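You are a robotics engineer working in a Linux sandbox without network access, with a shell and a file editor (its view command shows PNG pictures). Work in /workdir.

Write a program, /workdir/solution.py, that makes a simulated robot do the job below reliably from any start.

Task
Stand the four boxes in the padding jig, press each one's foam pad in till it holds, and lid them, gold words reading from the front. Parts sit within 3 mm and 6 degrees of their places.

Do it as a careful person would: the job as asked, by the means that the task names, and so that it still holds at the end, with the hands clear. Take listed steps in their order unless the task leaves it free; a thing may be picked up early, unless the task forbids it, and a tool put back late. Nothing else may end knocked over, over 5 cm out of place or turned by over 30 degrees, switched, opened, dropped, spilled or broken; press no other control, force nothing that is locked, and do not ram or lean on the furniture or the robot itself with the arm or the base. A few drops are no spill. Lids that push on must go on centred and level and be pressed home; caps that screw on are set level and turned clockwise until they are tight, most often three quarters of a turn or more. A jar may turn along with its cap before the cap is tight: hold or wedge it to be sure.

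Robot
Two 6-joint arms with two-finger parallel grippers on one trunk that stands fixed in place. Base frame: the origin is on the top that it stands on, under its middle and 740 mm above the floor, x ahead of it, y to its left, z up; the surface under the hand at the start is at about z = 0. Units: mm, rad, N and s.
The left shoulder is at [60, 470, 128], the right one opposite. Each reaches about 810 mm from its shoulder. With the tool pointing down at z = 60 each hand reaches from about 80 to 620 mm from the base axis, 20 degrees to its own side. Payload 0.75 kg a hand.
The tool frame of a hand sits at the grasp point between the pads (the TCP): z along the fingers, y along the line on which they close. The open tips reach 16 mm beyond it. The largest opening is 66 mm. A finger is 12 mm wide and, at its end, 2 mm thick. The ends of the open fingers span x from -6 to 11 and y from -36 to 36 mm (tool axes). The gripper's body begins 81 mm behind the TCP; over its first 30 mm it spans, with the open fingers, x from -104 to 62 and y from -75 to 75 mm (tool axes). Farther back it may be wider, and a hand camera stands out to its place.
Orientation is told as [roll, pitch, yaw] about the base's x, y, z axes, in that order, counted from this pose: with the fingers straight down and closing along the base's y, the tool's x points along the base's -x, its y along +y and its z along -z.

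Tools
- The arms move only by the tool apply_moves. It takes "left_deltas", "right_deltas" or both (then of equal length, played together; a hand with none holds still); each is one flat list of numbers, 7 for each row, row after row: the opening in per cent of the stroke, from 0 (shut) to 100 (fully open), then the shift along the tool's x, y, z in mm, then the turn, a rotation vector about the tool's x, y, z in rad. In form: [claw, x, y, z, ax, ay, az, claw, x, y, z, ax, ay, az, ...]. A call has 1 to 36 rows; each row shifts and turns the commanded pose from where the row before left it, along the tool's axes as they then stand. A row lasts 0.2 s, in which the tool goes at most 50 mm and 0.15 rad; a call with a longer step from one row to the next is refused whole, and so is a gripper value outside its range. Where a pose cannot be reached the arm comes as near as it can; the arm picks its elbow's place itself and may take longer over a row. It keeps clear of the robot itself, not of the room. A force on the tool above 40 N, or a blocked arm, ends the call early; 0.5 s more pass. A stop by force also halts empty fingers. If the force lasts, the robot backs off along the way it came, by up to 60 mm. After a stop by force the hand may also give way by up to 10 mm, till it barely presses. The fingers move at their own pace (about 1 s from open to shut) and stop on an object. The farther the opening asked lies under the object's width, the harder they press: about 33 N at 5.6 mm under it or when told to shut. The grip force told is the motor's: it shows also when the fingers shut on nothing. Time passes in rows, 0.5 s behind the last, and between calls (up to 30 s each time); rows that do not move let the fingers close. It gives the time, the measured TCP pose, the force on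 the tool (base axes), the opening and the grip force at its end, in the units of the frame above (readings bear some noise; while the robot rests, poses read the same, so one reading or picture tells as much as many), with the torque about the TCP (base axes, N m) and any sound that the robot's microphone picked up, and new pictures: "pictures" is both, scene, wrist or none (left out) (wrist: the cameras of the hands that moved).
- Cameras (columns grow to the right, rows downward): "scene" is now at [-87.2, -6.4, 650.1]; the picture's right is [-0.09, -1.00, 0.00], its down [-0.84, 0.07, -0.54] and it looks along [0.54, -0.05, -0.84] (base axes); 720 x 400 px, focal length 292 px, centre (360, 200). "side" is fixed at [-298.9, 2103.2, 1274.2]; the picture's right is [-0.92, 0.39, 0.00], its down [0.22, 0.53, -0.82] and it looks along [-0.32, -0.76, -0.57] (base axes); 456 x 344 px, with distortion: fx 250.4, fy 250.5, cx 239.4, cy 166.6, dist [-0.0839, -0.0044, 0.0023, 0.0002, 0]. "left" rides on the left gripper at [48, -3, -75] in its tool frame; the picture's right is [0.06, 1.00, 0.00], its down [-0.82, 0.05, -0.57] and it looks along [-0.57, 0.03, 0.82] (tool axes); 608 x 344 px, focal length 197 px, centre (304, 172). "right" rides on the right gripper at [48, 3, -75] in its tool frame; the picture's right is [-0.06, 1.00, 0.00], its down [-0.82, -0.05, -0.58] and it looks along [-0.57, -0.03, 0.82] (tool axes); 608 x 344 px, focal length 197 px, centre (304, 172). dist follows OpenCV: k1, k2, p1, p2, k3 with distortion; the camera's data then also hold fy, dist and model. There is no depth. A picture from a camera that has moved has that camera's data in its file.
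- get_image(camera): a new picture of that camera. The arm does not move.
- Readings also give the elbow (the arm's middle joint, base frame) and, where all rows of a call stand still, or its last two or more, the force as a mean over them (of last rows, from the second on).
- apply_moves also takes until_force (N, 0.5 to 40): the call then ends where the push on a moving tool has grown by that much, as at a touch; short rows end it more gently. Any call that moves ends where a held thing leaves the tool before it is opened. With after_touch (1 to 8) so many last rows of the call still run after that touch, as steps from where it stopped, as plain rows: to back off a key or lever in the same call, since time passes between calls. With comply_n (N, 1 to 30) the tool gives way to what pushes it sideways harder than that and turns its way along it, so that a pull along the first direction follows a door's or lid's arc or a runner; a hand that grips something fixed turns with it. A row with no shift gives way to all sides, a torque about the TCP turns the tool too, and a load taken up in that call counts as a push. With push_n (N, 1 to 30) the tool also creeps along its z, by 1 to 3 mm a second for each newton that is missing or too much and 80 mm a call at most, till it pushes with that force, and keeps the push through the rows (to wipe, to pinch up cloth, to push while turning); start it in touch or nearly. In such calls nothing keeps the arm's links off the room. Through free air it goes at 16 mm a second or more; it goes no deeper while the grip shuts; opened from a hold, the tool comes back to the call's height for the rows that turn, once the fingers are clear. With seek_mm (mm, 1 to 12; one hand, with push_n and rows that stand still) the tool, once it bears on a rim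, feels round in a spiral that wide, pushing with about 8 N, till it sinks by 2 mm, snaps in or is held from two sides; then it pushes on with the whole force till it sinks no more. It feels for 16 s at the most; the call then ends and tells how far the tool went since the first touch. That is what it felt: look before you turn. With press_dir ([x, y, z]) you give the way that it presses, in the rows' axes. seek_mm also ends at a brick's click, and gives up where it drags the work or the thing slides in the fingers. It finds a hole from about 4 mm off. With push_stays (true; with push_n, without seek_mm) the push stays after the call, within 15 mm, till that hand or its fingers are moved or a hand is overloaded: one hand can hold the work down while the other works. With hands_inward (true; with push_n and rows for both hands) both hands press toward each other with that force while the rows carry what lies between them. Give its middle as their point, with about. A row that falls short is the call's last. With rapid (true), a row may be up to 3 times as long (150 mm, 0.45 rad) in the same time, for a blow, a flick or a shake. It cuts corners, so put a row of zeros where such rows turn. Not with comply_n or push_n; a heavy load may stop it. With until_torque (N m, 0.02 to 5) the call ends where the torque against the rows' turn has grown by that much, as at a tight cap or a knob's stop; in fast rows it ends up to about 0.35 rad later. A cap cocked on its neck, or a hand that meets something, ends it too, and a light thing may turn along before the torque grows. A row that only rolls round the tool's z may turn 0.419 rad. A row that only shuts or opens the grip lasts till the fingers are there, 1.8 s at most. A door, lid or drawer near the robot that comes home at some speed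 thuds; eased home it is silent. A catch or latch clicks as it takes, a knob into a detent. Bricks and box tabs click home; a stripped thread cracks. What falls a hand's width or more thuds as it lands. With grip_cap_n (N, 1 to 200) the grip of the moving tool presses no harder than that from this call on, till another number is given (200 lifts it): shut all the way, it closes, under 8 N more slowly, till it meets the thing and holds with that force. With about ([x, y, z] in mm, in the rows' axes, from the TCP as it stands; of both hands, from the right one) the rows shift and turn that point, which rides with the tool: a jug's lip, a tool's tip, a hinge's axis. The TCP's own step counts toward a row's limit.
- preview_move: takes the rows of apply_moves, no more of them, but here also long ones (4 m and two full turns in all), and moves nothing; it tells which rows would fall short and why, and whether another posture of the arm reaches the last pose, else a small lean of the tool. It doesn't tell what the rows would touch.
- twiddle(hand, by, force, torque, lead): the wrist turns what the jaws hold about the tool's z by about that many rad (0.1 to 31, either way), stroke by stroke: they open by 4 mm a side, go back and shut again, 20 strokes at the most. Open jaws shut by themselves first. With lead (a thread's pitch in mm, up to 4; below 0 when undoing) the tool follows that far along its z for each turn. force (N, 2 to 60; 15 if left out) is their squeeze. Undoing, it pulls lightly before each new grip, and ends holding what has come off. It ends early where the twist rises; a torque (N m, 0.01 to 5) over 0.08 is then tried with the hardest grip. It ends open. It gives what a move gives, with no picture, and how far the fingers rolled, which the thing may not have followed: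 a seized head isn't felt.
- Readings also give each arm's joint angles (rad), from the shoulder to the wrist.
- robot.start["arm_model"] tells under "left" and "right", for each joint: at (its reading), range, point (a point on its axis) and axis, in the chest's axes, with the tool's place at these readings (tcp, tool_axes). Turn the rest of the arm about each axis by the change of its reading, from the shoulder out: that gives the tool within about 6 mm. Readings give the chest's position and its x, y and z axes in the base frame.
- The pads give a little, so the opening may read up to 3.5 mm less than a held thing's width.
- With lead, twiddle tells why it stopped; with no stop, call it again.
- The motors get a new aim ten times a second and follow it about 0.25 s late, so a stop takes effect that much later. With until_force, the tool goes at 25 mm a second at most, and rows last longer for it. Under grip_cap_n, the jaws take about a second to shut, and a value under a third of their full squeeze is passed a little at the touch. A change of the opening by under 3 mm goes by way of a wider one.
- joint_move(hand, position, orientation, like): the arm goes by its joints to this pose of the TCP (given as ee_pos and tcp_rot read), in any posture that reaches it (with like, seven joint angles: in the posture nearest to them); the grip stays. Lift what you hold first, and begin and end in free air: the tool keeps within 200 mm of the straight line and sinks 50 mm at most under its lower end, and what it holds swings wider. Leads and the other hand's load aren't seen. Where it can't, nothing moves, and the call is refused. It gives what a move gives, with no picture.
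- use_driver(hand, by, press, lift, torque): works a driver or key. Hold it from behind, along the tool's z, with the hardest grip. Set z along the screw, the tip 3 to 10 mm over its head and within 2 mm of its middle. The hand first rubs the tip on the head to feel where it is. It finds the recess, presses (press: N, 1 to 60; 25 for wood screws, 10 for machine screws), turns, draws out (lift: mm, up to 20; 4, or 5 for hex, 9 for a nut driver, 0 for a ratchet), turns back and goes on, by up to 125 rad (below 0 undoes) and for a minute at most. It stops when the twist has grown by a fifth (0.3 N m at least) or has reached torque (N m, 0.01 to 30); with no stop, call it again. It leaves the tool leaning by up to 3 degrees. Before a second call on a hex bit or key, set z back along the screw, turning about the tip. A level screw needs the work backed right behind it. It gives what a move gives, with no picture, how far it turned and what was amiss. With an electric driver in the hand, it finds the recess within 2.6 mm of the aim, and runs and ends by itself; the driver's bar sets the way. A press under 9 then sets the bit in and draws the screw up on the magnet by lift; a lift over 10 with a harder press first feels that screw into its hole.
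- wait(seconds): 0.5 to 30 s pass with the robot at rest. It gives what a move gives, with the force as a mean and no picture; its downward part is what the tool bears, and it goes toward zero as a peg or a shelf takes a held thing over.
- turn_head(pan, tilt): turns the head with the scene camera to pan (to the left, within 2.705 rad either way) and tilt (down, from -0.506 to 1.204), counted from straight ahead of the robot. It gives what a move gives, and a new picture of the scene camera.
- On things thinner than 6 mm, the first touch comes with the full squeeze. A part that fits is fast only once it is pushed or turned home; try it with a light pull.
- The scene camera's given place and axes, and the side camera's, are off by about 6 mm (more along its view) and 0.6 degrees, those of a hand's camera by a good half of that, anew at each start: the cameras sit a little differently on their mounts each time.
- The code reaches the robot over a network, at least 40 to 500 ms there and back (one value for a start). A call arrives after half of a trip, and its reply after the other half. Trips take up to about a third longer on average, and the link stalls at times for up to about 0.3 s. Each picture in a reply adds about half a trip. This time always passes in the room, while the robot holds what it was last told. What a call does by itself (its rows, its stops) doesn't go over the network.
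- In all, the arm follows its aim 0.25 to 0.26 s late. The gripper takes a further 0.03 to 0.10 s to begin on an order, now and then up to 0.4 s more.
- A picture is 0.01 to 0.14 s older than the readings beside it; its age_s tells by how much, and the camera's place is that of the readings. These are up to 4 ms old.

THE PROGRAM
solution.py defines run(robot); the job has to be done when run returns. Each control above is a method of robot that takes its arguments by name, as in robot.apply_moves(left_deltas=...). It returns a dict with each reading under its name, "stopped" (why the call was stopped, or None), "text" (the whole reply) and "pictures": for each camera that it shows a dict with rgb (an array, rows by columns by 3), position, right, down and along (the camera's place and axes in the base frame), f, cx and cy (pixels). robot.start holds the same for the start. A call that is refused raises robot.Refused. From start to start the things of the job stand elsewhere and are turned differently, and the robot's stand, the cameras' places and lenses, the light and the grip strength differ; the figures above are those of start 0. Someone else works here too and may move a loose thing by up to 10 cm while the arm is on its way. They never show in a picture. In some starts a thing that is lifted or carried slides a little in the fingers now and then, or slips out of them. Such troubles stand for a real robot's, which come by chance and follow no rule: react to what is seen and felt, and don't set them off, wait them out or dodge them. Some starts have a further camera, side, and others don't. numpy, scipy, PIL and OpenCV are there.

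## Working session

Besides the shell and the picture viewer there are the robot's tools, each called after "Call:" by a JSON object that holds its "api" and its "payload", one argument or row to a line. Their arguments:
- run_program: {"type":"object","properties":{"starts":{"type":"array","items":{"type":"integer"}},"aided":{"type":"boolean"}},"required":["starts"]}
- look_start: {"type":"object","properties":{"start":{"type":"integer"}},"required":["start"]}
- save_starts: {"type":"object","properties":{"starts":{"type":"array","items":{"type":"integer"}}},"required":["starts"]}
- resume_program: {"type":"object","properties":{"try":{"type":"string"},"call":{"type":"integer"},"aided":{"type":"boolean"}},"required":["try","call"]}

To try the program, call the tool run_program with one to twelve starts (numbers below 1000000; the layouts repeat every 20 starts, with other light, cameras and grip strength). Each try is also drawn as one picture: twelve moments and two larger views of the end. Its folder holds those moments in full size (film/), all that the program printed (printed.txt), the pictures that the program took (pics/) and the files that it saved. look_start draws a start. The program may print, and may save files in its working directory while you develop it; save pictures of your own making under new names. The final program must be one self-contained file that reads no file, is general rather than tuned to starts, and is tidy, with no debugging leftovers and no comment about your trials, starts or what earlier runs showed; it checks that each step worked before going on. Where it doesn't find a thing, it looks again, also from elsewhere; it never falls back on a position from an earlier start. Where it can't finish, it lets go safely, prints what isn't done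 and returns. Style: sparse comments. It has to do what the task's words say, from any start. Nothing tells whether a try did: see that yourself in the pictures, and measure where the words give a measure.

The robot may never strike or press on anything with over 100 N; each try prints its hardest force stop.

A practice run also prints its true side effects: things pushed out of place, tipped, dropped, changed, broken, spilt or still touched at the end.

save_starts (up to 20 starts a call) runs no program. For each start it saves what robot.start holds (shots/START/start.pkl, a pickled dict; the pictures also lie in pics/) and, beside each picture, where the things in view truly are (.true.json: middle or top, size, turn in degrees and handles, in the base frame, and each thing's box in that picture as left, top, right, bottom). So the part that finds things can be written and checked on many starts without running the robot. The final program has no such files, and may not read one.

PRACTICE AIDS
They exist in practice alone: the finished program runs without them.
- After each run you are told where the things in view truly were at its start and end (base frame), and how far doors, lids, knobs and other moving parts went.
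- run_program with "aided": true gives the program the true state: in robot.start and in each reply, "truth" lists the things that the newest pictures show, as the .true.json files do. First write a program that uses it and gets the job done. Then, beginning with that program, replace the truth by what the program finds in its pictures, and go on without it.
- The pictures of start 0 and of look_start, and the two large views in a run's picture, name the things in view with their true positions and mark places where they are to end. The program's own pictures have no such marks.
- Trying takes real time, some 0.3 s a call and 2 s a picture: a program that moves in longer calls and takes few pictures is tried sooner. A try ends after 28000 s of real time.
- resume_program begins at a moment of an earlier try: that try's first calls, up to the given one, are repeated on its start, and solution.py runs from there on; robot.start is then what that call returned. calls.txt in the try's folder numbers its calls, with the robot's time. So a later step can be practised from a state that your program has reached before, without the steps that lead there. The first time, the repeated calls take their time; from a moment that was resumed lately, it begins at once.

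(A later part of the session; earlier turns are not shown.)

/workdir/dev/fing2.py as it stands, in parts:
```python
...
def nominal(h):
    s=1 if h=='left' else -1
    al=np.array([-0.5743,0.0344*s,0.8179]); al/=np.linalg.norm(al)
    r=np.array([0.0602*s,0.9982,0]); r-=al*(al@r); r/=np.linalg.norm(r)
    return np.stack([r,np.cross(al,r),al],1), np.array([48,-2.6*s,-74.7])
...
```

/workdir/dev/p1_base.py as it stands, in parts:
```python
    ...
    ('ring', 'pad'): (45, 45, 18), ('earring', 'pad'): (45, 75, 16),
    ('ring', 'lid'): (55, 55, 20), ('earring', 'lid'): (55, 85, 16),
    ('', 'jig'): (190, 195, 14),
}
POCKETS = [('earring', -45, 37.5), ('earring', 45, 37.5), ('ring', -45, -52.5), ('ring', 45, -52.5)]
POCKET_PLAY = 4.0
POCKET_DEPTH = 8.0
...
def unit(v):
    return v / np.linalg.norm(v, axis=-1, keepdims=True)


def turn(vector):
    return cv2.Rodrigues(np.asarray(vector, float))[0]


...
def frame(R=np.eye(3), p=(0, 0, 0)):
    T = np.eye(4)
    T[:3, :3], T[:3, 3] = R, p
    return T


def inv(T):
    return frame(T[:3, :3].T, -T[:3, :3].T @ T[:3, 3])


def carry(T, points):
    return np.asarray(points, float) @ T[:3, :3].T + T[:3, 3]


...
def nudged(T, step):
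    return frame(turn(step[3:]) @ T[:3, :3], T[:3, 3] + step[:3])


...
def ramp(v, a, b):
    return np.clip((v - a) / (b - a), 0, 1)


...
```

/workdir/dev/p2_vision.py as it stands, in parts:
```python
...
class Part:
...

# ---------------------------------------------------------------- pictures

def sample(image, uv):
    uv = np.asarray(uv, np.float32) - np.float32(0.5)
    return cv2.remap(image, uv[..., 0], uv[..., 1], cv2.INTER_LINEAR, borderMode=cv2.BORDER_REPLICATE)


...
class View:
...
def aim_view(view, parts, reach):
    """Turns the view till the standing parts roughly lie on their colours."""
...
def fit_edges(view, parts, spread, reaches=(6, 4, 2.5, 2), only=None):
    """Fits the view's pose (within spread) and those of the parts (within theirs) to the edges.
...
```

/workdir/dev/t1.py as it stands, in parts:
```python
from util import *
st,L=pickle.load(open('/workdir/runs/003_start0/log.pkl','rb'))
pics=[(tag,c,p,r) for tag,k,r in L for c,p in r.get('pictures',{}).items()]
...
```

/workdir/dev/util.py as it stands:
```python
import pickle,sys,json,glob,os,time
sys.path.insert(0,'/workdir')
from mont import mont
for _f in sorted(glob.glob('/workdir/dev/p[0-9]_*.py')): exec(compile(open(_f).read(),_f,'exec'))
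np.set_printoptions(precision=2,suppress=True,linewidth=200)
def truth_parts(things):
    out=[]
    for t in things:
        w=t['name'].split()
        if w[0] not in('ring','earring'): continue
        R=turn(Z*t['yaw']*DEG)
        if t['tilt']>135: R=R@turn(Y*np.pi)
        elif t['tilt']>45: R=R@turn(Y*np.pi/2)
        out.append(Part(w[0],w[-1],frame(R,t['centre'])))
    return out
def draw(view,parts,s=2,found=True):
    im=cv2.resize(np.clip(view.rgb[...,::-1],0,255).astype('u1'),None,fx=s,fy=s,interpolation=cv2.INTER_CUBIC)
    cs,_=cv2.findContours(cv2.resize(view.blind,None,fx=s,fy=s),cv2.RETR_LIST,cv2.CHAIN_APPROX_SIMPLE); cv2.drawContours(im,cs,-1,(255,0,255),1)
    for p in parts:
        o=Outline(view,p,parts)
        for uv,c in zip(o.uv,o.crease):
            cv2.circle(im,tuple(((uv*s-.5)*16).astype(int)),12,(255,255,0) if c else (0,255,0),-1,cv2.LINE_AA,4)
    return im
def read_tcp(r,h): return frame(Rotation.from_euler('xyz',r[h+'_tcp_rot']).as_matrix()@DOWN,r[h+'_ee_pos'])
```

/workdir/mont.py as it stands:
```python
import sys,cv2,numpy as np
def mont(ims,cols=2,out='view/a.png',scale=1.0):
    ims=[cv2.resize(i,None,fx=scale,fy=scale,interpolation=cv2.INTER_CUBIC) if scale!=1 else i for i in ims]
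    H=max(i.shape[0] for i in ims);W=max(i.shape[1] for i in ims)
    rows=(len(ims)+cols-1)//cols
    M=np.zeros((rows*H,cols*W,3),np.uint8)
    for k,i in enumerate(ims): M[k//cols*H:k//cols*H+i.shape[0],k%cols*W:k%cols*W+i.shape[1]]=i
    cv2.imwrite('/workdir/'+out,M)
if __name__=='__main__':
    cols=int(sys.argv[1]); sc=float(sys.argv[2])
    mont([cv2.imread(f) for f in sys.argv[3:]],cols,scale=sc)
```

View /workdir/view/a.png

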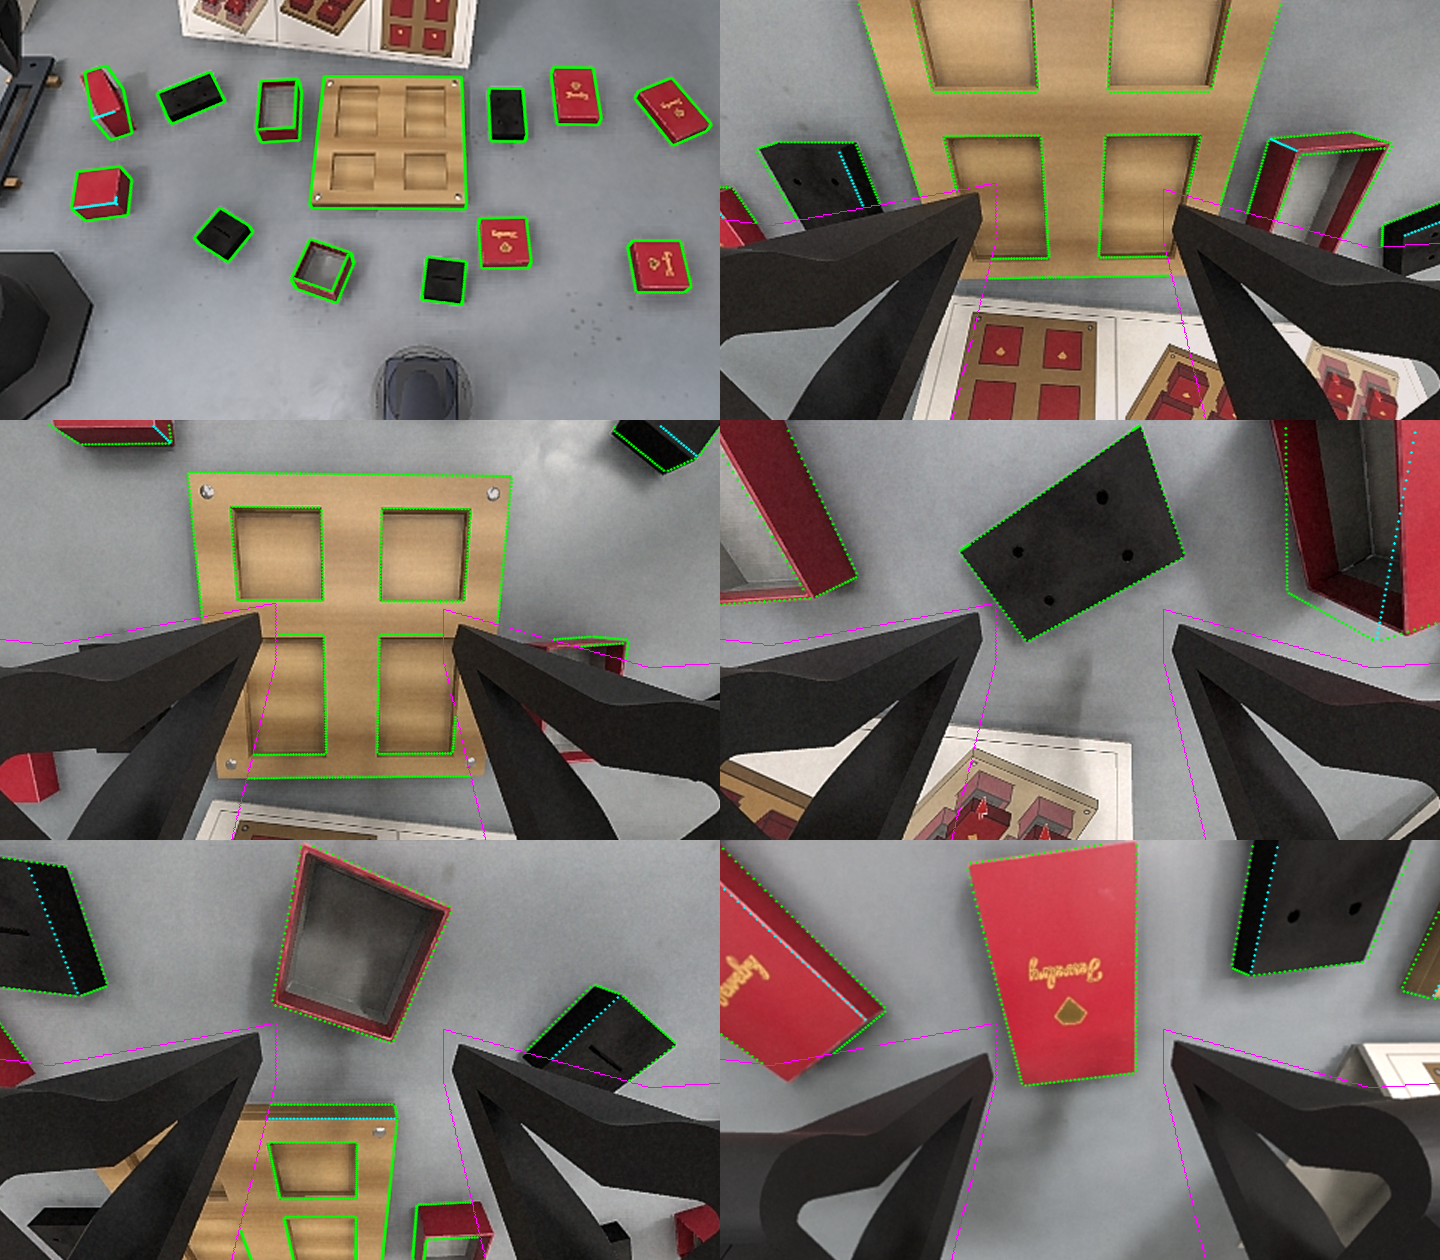

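```bash
cd /workdir/dev; cat > t2.py <<'E'
from util import *
from scipy.optimize import least_squares
from scipy.sparse import lil_matrix
st,L=pickle.load(open('/workdir/runs/003_start0/log.pkl','rb'))
pics=[(tag,c,p,r) for tag,k,r in L for c,p in r.get('pictures',{}).items()]
parts=truth_parts(st['truth'])
jig=Part('','jig',frame(turn(-Z*np.pi/2),(322,40,7))); parts.append(jig)
views=[]
for i,(tag,c,p,r) in enumerate(pics):
    if i in(17,19,20,21): continue
    v=View(p)
    if c!='scene':
        cv2.fillPoly(v.blind,[np.array([(250,122),(250,160),(205,344),(0,344),(0,138),(100,150)]),np.array([(362,126),(362,160),(405,344),(608,344),(608,158),(500,165)])],1)
        aim_view(v,parts,24)
    fit_edges(v,parts,np.array([8,8,8,.06,.06,.06])); v.i=i
    views.append(v)
for it in range(2):
  for v in views:
    parts[6].spread=np.array([3,3,0,0,0,.1])*(v.i in (0,8,9))
    fit_edges(v,parts,np.array([8,8,8,.06,.06,.06]),(6,4,3,2) if it==0 else (2,))
print(parts[6].pose)
# params
keys=list(SIZES)
pk=np.array([(x,y) for _,x,y in POCKETS]); po=np.array([(np.array(SIZES[n,'box'][:2])+POCKET_PLAY)/2 for n,_,_ in POCKETS])
nv,npart=len(views),len(parts)
def unpack(x): return x[:6*nv].reshape(-1,6),x[6*nv:6*nv+3*npart].reshape(-1,3),x[6*nv+3*npart:-7].reshape(-1,3),x[-7:]
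def res(x,detail=False):
    cv,pp,ds,g=unpack(x); out=[]
    for v,c in zip(views,cv):
        T=nudged(v.pose,c)
        for i,o,t,q in v.found:
            p=parts[i]; d=ds[keys.index((p.style,p.kind))]
            loc=o.local+np.sign(o.local)*(abs(o.local)>p.half-2.1)*d/2
            if p.kind=='jig' and o.pocket.any():
                m=o.pocket; k=np.linalg.norm((o.local[m,None,:2]-pk)/po,axis=2,ord=np.inf).argmin(1)
                rel=o.local[m,:2]-pk[k]
                loc[m,:2]=pk[k]+np.c_[np.sign(pk[k,0])*g[0],np.where(k<2,g[1],g[2])]+rel*(1+g[3]/2/po[k])
            P=nudged(p.pose,np.r_[pp[i,:2],abs(p.R[2])@d/2,0,0,pp[i,2]])
            cc=carry(inv(T)@P,loc); uv=v.f*cc[:,:2]/cc[:,2:]+v.centre
            bias=0 if v.i==0 else g[4+p.colour]*(~o.crease&~o.pocket)
            out.append((((t-uv)*o.normal).sum(1)-bias)*np.sqrt(q*o.weight))
    if detail: return np.concatenate(out)
    return np.r_[np.concatenate(out),(pp/[1,1,.01]).ravel()*np.repeat([.01 if p.kind=='jig' or p is parts[6] else 1 for p in parts],3),ds.ravel()*.05,g*.02]
x0=np.zeros(6*nv+3*npart+3*len(keys)+7)
s=least_squares(res,x0,loss='cauchy',f_scale=.4,x_scale='jac',max_nfev=12)
cv,pp,ds,g=unpack(s.x)
for k,d in zip(keys,ds): print(k,np.array(SIZES[k])+d)
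print('pocket x,ye,yr,play',45+g[0],37.5+g[1],-52.5+g[2],POCKET_PLAY+g[3],'bias',g[4:]); print(pp[:,:2].ravel(), np.median(abs(res(s.x,True))))
mont([draw(v,parts,2) for v in views if v.i in(8,9)],1)
E
time python3 t2.py
```

```text
[[ -0.    -0.83  -0.56 363.64]
 [  0.    -0.56   0.83 413.24]
 [ -1.     0.     0.    25.  ]
 [  0.     0.     0.     1.  ]]
('ring', 'box') [49.98 49.73 33.18]
('earring', 'box') [50.16 80.   27.11]
('ring', 'pad') [45.1  44.95 17.64]
('earring', 'pad') [45.13 75.02 15.62]
('ring', 'lid') [55.46 55.52 19.4 ]
('earring', 'lid') [55.65 85.46 15.51]
('', 'jig') [190.07 194.26  15.69]
pocket x,ye,yr,play 45.03326071792522 39.54674896371279 -52.30635070882757 4.344948293397118 bias [-0.34  0.16 -0.35]
[-0.2  -0.46 -0.36 -0.    0.01 -0.28 -0.84 -2.12 -0.07  0.23  0.86 -0.71  0.47 -0.68  0.14 -1.53  0.12  0.1  -0.45 -0.04 -0.37  0.03  0.72  0.16 -0.93  0.19] 0.10004588098557587
real	0m31.405s
user	0m34.031s
sys	0m0.660s
```

```bash
cd /workdir/dev; sed -i "s/('', 'jig'): (190, 195, 14)/('', 'jig'): (190, 194.2, 16)/; s/('earring', -45, 37.5), ('earring', 45, 37.5), ('ring', -45, -52.5), ('ring', 45, -52.5)/('earring', -45, 39.5), ('earring', 45, 39.5), ('ring', -45, -52.3), ('ring', 45, -52.3)/; s/POCKET_PLAY = 4.0/POCKET_PLAY = 4.3/; s/(55, 55, 20)/(55.3, 55.3, 20)/; s/(55, 85, 16)/(55.3, 85.3, 16)/" p1_base.py
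cat > fing3.py <<'E'
from util import *
from scipy.optimize import least_squares
from fing2 import nominal
st,L=pickle.load(open('/workdir/runs/003_start0/log.pkl','rb'))
pics=[(tag,c,p,r) for tag,k,r in L for c,p in r.get('pictures',{}).items()]
D=[(0,'right',r['right_gripper_width'],p) for i,(tag,c,p,r) in enumerate(pics) if i in(15,16,18,20)]
k=1
for s in range(20):
    S=pickle.load(open(f'/workdir/shots/{s}/start.pkl','rb'))
    for h in('left','right'):
        D.append((k,h,66,S['pictures'][h])); k+=1
V=[View(d[3]) for d in D]
for v in V: v.dk=ramp(v.rgb.max(2),100,60).astype('f4')
def cam(h,c):
    R,p=nominal(h); return frame(turn(c[3:])@R,p+c[:3])
# initial lines from picked pixels
def tri(u1,u2,w1=66,w2=46):
    T=cam('right',np.array([3.,0,-4,0,0,0]))
    def r(x): return np.r_[[(lambda c:197*c[:2]/c[2]+(304,172))(carry(inv(T),x-Y*w/2))-u for w,u in((w1,u1),(w2,u2))]].ravel()
    return least_squares(r,[0,0,0]).x
print(tri((245,142),(306,138),66,0),tri((248,157),(266,156)),tri((202,320),(229,318)),tri((0,250),(171,245),66,0),tri((60,195),(200,188),66,0),tri((6,272),(175,264),66,0))
def lines(g,w,s):
    return [(np.array([g[i],s*(w/2+g[i+1]),z0]),np.array([g[i+2],s*(w/2+g[i+3]),z1])) for i,z0,z1 in((0,12,-25),(4,8,-40))]
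g=np.array([7,3,16,17,-6,0,-10,2.])
def proj(T,P): c=carry(inv(T),P); return 197*c[...,:2]/c[...,2:]+(304,172)
C=np.zeros((k,6))
def geo(g,c,h,w):
    out=[]
    for s in(-1,1):
        for j,(a,b) in enumerate(lines(g,w,s)):
            uv=proj(cam(h,c),a+np.linspace(0,1,30)[:,None]*(b-a)); d=unit(uv[-1]-uv[0]); n=d[::-1]*(1,-1)
            if j==0 and n[1]>0 or j==1 and n[0]*s>0: n=-n
            out.append((uv,n))
    return out
def meas(v,uv,n,r):
    kk=np.arange(-r-2,r+2.01,.25); ln=uv[:,None]+kk[None,:,None]*n
    gr=sample(v.rgb,ln).mean(2); d=sample(v.dk,ln)
    G=(gr[:,10:-6]-gr[:,6:-10])*d[:,:-16]*(1-d[:,16:]); b=G.argmax(1)
    return uv+kk[8:-8][b][:,None]*n,(G.max(1)>6)*1.
for it,r in enumerate((14,10,6,4,2.5,2)):
    sel=range(len(D)) if it>1 else range(4)
    if it==2:
        for i in range(4,len(D)):
            def sc(c): return sum((sample(V[i].dk,(uv-2*n)[None])-sample(V[i].dk,(uv+2*n)[None])).sum() for uv,n in geo(g,c,D[i][1],66))
            C[D[i][0]]=max((np.array([x,y,z,0,0,0.]) for x in np.arange(-5,5.1,2) for y in np.arange(-4,4.1,1.3) for z in np.arange(-7,7.1,2)),key=sc)
    M={i:[meas(V[i],uv,n,r) for uv,n in geo(g,C[D[i][0]],D[i][1],D[i][2])] for i in sel}
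    def one(i,g,c):
        return np.concatenate([((t-uv)@n)*q for (uv,n),(t,q) in zip(geo(g,c,D[i][1],D[i][2]),M[i])])
    pr=np.array([3,3,3,.006,.006,.006])
    for _ in range(6):
        H=np.zeros((8+6*k,)*2); b=np.zeros(8+6*k)
        H[8:,8:]=np.diag(np.tile(1/pr**2,k)); b[8:]=(C/pr**2).ravel(); H[:8,:8]+=np.eye(8)*.01
        for i in sel:
            j=D[i][0]; x=np.r_[g,C[j]]; r0=one(i,g,C[j])
            J=np.array([(one(i,(x+e)[:8],(x+e)[8:])-r0)/1e-4 for e in np.eye(14)*1e-4]).T
            w=1/(1+(r0/(r*.3))**2)**2; ix=np.r_[0:8,8+6*j:14+6*j]
            H[np.ix_(ix,ix)]+=(J.T*w)@J; b[ix]+=(J.T*w)@r0
        d=-np.linalg.solve(H,b); g=g+d[:8]; C+=d[8:].reshape(-1,6)
    print(g,C[0],np.median(abs(np.concatenate([one(i,g,C[D[i][0]]) for i in sel]))))
print(C[1:].std(0),C[1::2].mean(0),C[2::2].mean(0), C[2])
ims=[]
for i in (1,2,3,4,8,11):
    im=np.clip(V[i].rgb[...,::-1],0,255).astype('u1').copy()
    for uv,n in geo(g,C[D[i][0]],D[i][1],D[i][2]):
        for u in uv: cv2.circle(im,tuple(((u-.5)*16).astype(int)),10,(0,255,0),-1,cv2.LINE_AA,4)
    ims.append(im[100:])
mont(ims,2)
E
time python3 fing3.py
```

```text
[ 5.19  0.94 17.72] [-2.7   1.49 14.81] [-31.83  -6.62 -50.86] [ 21.05 -23.51 -56.89] [ 23.95 -22.48 -44.5 ] [ 17.5  -23.27 -58.83]
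[  5.09   4.06  12.87  19.23  -9.58   0.26 -25.69   4.63] [ 0.   -1.   -0.   -0.    0.    0.01] 0.2319476327164467
[  5.28   3.39  12.76  19.59  -9.29   0.15 -26.25   4.77] [ 0.   -1.04  0.   -0.    0.    0.01] 0.22621911120707539
[  9.54   2.45  17.09  18.18  -3.26  -0.11 -20.     4.4 ] [ 4.92 -1.16 -3.22 -0.    0.    0.01] 0.16916322627839342
[  9.65   1.98  17.19  17.8   -2.89  -0.16 -19.55   4.3 ] [ 5.09 -1.08 -3.81 -0.    0.    0.01] 0.18721171157260963
[  9.66   1.96  17.11  18.07  -2.92  -0.12 -19.47   4.27] [ 5.19 -1.13 -3.92 -0.    0.    0.01] 0.18568069922517055
[  9.72   2.    17.27  17.76  -2.71  -0.17 -19.29   4.24] [ 5.25 -1.15 -4.04 -0.    0.    0.01] 0.20803074984506426
[2.6  1.99 2.77 0.   0.   0.  ] [-0.27 -0.28  0.38 -0.   -0.   -0.  ] [ 0.01 -0.54 -0.17  0.    0.    0.  ] [ 5.38 -1.23 -4.1  -0.    0.    0.01]
real	0m17.482s
user	0m16.917s
sys	0m0.600s
```

View /workdir/view/a.png

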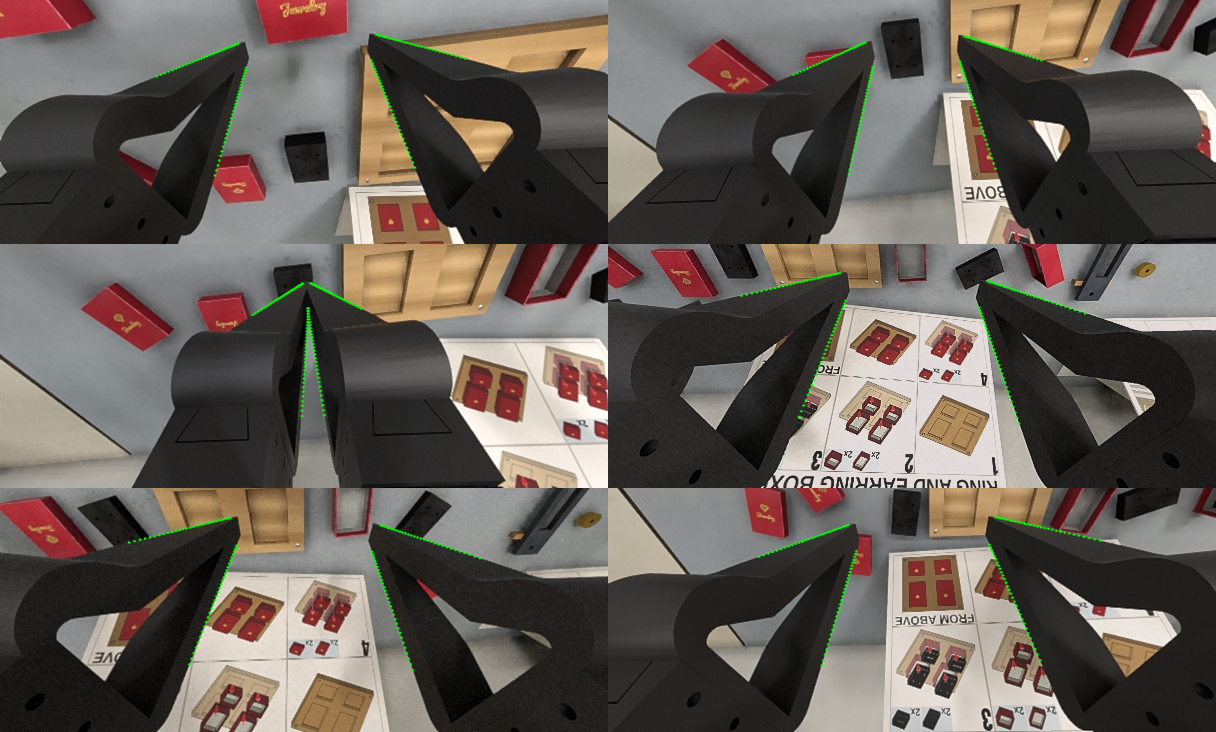

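```bash
cd /workdir/dev; cat > p3_arm.py <<'E'
# ---------------------------------------------------------------- kinematics

JOINTS = [0, 1, 3, 4, 5, 6]


class Chain:
    def __init__(self, model, chest):
        self.at, self.limits, self.points, self.axes = (
            np.array(model[key], float)[JOINTS] for key in ('at', 'range', 'point', 'axis'))
        self.axes = unit(self.axes)
        self.tool = frame(Rotation.from_matrix(np.array(model['tool_axes']).T).as_matrix(), model['tcp'])
        self.chest = chest

    def forward(self, q):
        T, axes, points = self.chest, [], []
        for axis, point, angle in zip(self.axes, self.points, q - self.at):
            axes.append(T[:3, :3] @ axis)
            points.append(carry(T, point))
            R = turn(axis * angle)
            T = T @ frame(R, point - R @ point)
        T = T @ self.tool
        return T, np.c_[np.cross(axes, T[:3, 3] - points), axes].T, np.array(points)

    def inverse(self, goal, q):
        """The joint angles near q for a pose, and the error that is left (mm)."""
        weights = np.r_[1, 1, 1, 200, 200, 200]
        for _ in range(40):
            T, J, _ = self.forward(q)
            error, J = gap(T, goal) * weights, J * weights[:, None]
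            if np.linalg.norm(error) < 0.02:
                break
            step = np.linalg.solve(J.T @ J + 9 * np.eye(6), J.T @ error)
            q = np.clip(q + step * min(1, 0.4 / abs(step).max()), *self.limits.T)
        return q, np.linalg.norm(error)


E
cat > t3.py <<'E'
from util import *
st,L=pickle.load(open('/workdir/runs/003_start0/log.pkl','rb'))
h='left'
ch=Chain(st['arm_model'][h],frame(np.eye(3),st['chest position']))
cmd=frame(DOWN,st[h+'_ee_pos'])
for tag,k,r in L:
    if h+'_deltas' not in k: continue
    for row in np.reshape(k[h+'_deltas'],(-1,7)): cmd=cmd@frame(turn(row[4:]),row[1:4])
    q=np.array(r[h+'_joint angles'])[JOINTS]; T,J,_=ch.forward(q)
    qc,e=ch.inverse(cmd,q)
    tau=J.T@np.r_[r[h+'_ft_force'],1000*np.array(r[h+'_wrist_torque'])]/1000
    g=gap(read_tcp(r,h),cmd)
    print(tag[:22].ljust(22),np.round(g[:3],1),np.round(1000*(qc-q)).astype(int),tau,np.round(gap(T,read_tcp(r,h))[:3],1))
E
python3 t3.py
```

```text
left [250, 400, 250] [ [-1.7  1.6 -3.3] [ -8 -13  18   3 -13  -4] [-0.18 -0.04 -0.86 -0.18 -0.54  0.02] [0.2 0.  0.4]
left [330, 40, 200] [0 [ 1.7 -3.9  1.2] [  3   7 -15  -4  -5   5] [-0.02  0.24  1.08  0.01  0.92 -0.01] [-0.4  0.3  0. ]
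left [330, 40, 200] [0 [-0.2 -3.3  1.2] [ 3  1 -6  0 -9  5] [-0.03  0.06  0.79  0.03  0.75  0.  ] [ 0.4  0.3 -0. ]
left [330, 40, 120] [0 [ 0.8 -1.5  5.9] [ -1 -18  10   2 -18  -2] [ 0.2  -0.22 -1.04  0.08 -0.76 -0.  ] [-0.1  0.1  0.3]
left [330, 40, 120] [0 [ 2.2 -0.2 12.2] [ -5 -31  12   2 -18   2] [-0.31 -0.16 -1.36 -0.15 -1.04 -0.01] [ 0.   0.3 -0.2]
left [380, 40, 70] [0, [ 2.8 -4.5  1.8] [  0  -1  -3   5 -21  -1] [-0.23  0.74  1.55 -0.11  1.09  0.  ] [-0.5 -0.2 -0.4]
left [380, 40, 70] [0, [ 1.6 -5.2  2.1] [  3   1  -9   0 -12   0] [0.25 0.73 1.3  0.06 0.87 0.02] [-0.1  0.6 -0.1]
left [320, 40, 120] [0 [ 3.2 -2.   1.7] [ -7   3 -12   8  -3   4] [-0.24  1.04  1.49 -0.38  0.87  0.01] [0.4 0.6 0.3]
left [320, 40, 120] [0 [ 2.6 -2.2  1.7] [-6 -2 -4  9 -9  1] [ 0.23  0.54  0.97 -0.12  0.64 -0.01] [-0.   0.5  0.3]
left [330, 40, 120] [0 [ 0.5 -0.4 12.7] [ -2 -37  23   3 -26  -8] [ 0.01 -0.31 -1.43  0.03 -1.05 -0.01] [-0.1  0.3 -0.5]
left [330, 40, 120] [0 [ 0.  -1.1 12.1] [  1 -30  10   0 -15   3] [ 0.02  0.18 -1.05  0.01 -0.97 -0.03] [-0.1  0.2  0. ]
left [330, 40, 120] [0 [ 0.9 -2.7  9. ] [  0 -20   3   1 -17   8] [ 0.27  0.56  0.56  0.09  0.23 -0.02] [0.1 0.2 0.1]
left [330, 40, 120] [0 [ 0.8 -2.2  3. ] [ -1  -8   4   4 -16   4] [-0.19  0.14  0.85 -0.07  0.63 -0.03] [-0.  -0.   0.1]
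left [390, 189, 70] [0 [1.5 1.2 6. ] [ -4 -24  16  -2 -20  -3] [ 0.06  0.28 -0.67 -0.03 -0.61 -0.03] [0.4 0.3 0.1]
left [390, 189, 70] [0 [3.2 1.6 7. ] [ -8 -23  11  -1 -18  -3] [-0.09 -0.02 -0.95  0.   -0.59  0.02] [-0.   0.4 -0.2]
left [410, 314, 60] [0 [3.7 0.4 3.9] [ -7 -13   4   2 -18  -4] [-0.06 -0.14 -1.24 -0.04 -0.69 -0.01] [0.1 0.4 0. ]
left [410, 314, 60] [0 [ 4.7 -0.8  2.5] [ -2  -5  -2  -3 -17   3] [ 0.06  0.15 -0.03  0.05 -0.03 -0.02] [-0.1  0.2  0.1]
left [390, 380, 100] [ [-0.2  2.1  2.4] [ -5 -19  14  -4 -17  -1] [-0.25  0.21 -0.73 -0.08 -0.6   0.04] [0.1 0.5 0.3]
left [390, 380, 100] [ [-0.4  2.3  2.2] [ -2 -15  11  -9 -13   4] [-0.02  0.13 -0.7   0.06 -0.59  0.03] [0.5 0.1 0.1]
left [260, 388, 80] [0 [ 0.3  0.8 -2.1] [ -3  -5  12  -4 -20   1] [-0.05 -0.1  -0.82  0.   -0.35  0.01] [0.2 0.4 0. ]
left [260, 388, 80] [0 [ 0.3  0.4 -3.7] [ -4   4  12   0 -22  -4] [-0.11 -0.1  -0.1  -0.12  0.09 -0.02] [ 0.1  0.5 -0.2]
left [210, 234, 60] [0 [ 0.8 -5.6 -1. ] [  6  10  -6   5 -16   8] [-0.08  0.26  0.78 -0.11  0.43 -0.04] [-0.3  0.3 -0.2]
left [210, 234, 60] [0 [ 0.  -4.6 -1.8] [  7   9  -4   1 -13  10] [-0.06 -0.07  0.46 -0.02  0.24  0.02] [0.2 0.4 0.4]
left [165, 111, 70] [0 [-0.2 -4.4 -0. ] [ 3  7 -9  2 -6  2] [ 0.21 -0.05  0.84  0.12  0.52  0.01] [-0.2  0.4 -0.2]
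left [165, 111, 70] [0 [-0.5 -4.3  0.6] [ 3  5 -8  4 -6  0] [-0.39  0.22  0.65 -0.15  0.27  0.01] [-0.2  0.2 -0.2]
step (1, 0, 0)         [-1.2 -4.1  0.4] [ 3  4 -5  4 -8 -2] [ 0.09  0.37  0.68  0.05  0.24 -0.01] [ 0.1  0.5 -0.5]
step (1, 0, 0)         [-1.  -3.6  0.1] [ 2  3 -4  4 -8  0] [ 0.05  0.42  0.33  0.04 -0.01  0.01] [ 0.4  0.4 -0.2]
step (1, 0, 0)         [-0.9 -3.2  0.2] [ 3  2 -3  4 -9 -2] [ 0.35  0.2   0.14  0.17 -0.06 -0.01] [-0.4  0.1 -0.3]
step (1, 0, 0)         [-1.1 -2.7  0.2] [ 2  2 -2  4 -9 -2] [-0.14  0.16 -0.04 -0.08 -0.1  -0.  ] [ 0.3  0.  -0.3]
step (1, 0, 0)         [-0.4 -2.7  0.2] [ 1  1 -1  4 -9 -3] [-0.14  0.13 -0.1  -0.03 -0.15  0.01] [-0.3  0.3 -0.3]
step (-1, 0, 0)        [ 0.6 -2.7  0.2] [-1  2 -2  4 -9 -6] [-0.09  0.2  -0.1  -0.02 -0.18  0.02] [-0.3  0.3 -0.3]
step (-1, 0, 0)        [ 1.6 -2.7  0.2] [-4  2 -3  4 -9 -9] [-0.15  0.01 -0.03 -0.07 -0.04  0.01] [-0.3  0.3 -0.3]
step (-1, 0, 0)        [ 1.8 -2.8  0.3] [-5  3 -4  4 -8 -9] [ 0.09  0.12 -0.1   0.11 -0.12  0.05] [ 0.1  0.3 -0.4]
step (-1, 0, 0)        [ 2.4 -3.   0.3] [ -8   4  -5   4  -8 -10] [0.16 0.12 0.46 0.11 0.23 0.02] [ 0.5  0.5 -0.4]
step (-1, 0, 0)        [ 2.9 -3.   0.1] [ -8   5  -6   4  -8 -11] [ 0.26 -0.12  0.06  0.19  0.07  0.03] [ 0.3  0.3 -0.2]
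step (-1, 0, 0)        [ 2.2 -3.5 -0. ] [ -6   6  -8   4  -7 -10] [-0.1   0.23  0.89 -0.03  0.46  0.03] [ 0.2  0.3 -0.1]
step (-1, 0, 0)        [ 2.8 -3.8 -0.1] [ -6   6  -9   5  -9 -10] [ 0.28 -0.04  0.22  0.16  0.06  0.01] [-0.  0.  0.]
step (0, 1, 0)         [ 2.3 -2.9 -0.1] [ -5   4  -5   5 -10 -10] [ 0.1  -0.12  0.34  0.07  0.33  0.03] [-0.3 -0.1  0. ]
step (0, 1, 0)         [ 2.2 -2.  -0.1] [ -6   1  -1   5 -11 -11] [ 0.07  0.05 -0.34  0.07 -0.21  0.03] [-0.2  0.   0. ]
step (0, 1, 0)         [ 2.1 -1.1 -0. ] [ -7  -2   3   5 -12 -10] [-0.02 -0.27 -0.84  0.02 -0.39  0.02] [-0.1  0.1 -0.1]
step (0, 1, 0)         [ 2.  -1.6  0.8] [ -5  -5   4   5 -14 -10] [ 0.17 -0.02 -0.88  0.14 -0.51  0.04] [-0.4  0.4 -0.2]
step (0, 1, 0)         [ 2.  -1.1  1.2] [ -6  -7   6   5 -13  -9] [-0.07 -0.29 -0.81 -0.02 -0.32  0.03] [-0.3  0.6 -0.1]
step (0, -1, 0)        [ 2.  -2.2  1.3] [ -5  -5   0   5 -12  -8] [-0.01 -0.43 -1.04  0.06 -0.44  0.05] [-0.1  0.1  0.4]
step (0, -1, 0)        [ 2.  -3.3  1.4] [ -5  -1  -4   5 -10  -8] [-0.15  0.06 -0.41 -0.06 -0.24 -0.02] [-0.1  0.2 -0. ]
step (0, -1, 0)        [ 1.9 -4.2  1.4] [-4  2 -8  5 -9 -7] [-0.08  0.15  0.5  -0.04  0.25  0.01] [-0.   0.1 -0. ]
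step (0, -1, 0)        [ 1.5 -4.5  0.6] [-3  5 -8  5 -8 -6] [-0.16 -0.31  0.28 -0.05  0.3   0.02] [-0.   0.8 -0.3]
step (0, -1, 0)        [ 1.4 -5.2  0.4] [ -2   7 -12   5  -7  -5] [ 0.1  -0.1   0.74  0.07  0.51  0.03] [ 0.1  0.5 -0.1]
step (0, -1, 0)        [ 1.2 -5.  -0.4] [ -2   9 -13   4  -6  -5] [-0.23  0.43  1.01 -0.11  0.4   0.  ] [0.  0.2 0.3]
step (0, -1, 0)        [ 0.9 -4.9 -0.4] [ -1  10 -12   4  -6  -4] [-0.49  0.03  0.84 -0.22  0.53 -0.01] [-0.   0.2 -0.3]
step (0, 0, -1)        [ 0.9 -4.6  0.4] [ -1   8 -13   4  -3  -4] [ 0.12  0.23  0.95  0.03  0.46 -0.02] [-0.  -0.1 -0.1]
step (0, 0, -1)        [ 0.6 -4.5  0.7] [ -1   7 -11   4  -3  -4] [ 0.04  0.12  0.84 -0.02  0.42 -0.05] [ 0.1  0.6 -0.4]
step (0, 0, -1)        [ 0.6 -4.3  1.2] [ -1   3 -10   4  -4  -4] [-0.08  0.13  0.84 -0.    0.42  0.03] [0.1 0.2 0.3]
step (0, 0, -1)        [ 0.6 -3.9  1.6] [ -1   2 -11   4  -3  -4] [-0.06  0.01  0.81 -0.04  0.48 -0.01] [ 0.1 -0.2  0.6]
step (0, 0, -1)        [ 0.9 -4.5  2.1] [ -1   0 -10   4  -7  -4] [-0.25  0.51  0.94 -0.15  0.35 -0.01] [ 0.  -0.3  0.6]
step (0, 0, 1)         [ 0.8 -4.3  0.9] [ -1   2  -7   4 -11  -4] [ 0.12 -0.04 -0.17  0.04 -0.11 -0.03] [ 0.  -0.   0.3]
step (0, 0, 1)         [ 0.7 -4.1 -0.2] [ -1   3  -5   5 -13  -4] [ 0.17  0.09 -0.02  0.06  0.03 -0.01] [-0.1 -0.2  0.4]
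step (0, 0, 1)         [ 0.6 -4.1 -1.1] [ -1   5  -4   5 -14  -4] [ 0.05  0.08  0.49  0.02  0.35 -0.01] [-0.1  0.2  0.3]
step (0, 0, 1)         [ 0.4 -2.9 -2.2] [ -1   6  -2   5 -13  -4] [ 0.35  0.05  0.2   0.16  0.16 -0.01] [-0.2 -0.2  0.4]
step (0, 0, 1)         [ 0.4 -2.8 -2.5] [ -1   6  -1   4 -13  -4] [ 0.09 -0.1   0.53  0.02  0.35  0.  ] [-0.1  0.2  0.4]
step (0, 0, 1)         [ 0.5 -2.8 -1.2] [ -1   2   1   4 -17  -4] [-0.09 -0.34  0.06 -0.05  0.21  0.02] [-0.1 -0.1  0. ]
step (0, 0, 1)         [ 0.5 -2.7 -2.2] [ -1   4   4   5 -20  -4] [-0.22  0.15  0.56 -0.16  0.33 -0.02] [-0.3  0.5 -0.5]
left [250, 400, 250] [ [1.  1.3 0.8] [-11 -13   5   3 -15  -7] [ 0.03  0.29  0.54  0.02 -0.05  0.01] [0.1 0.1 0.3]
```

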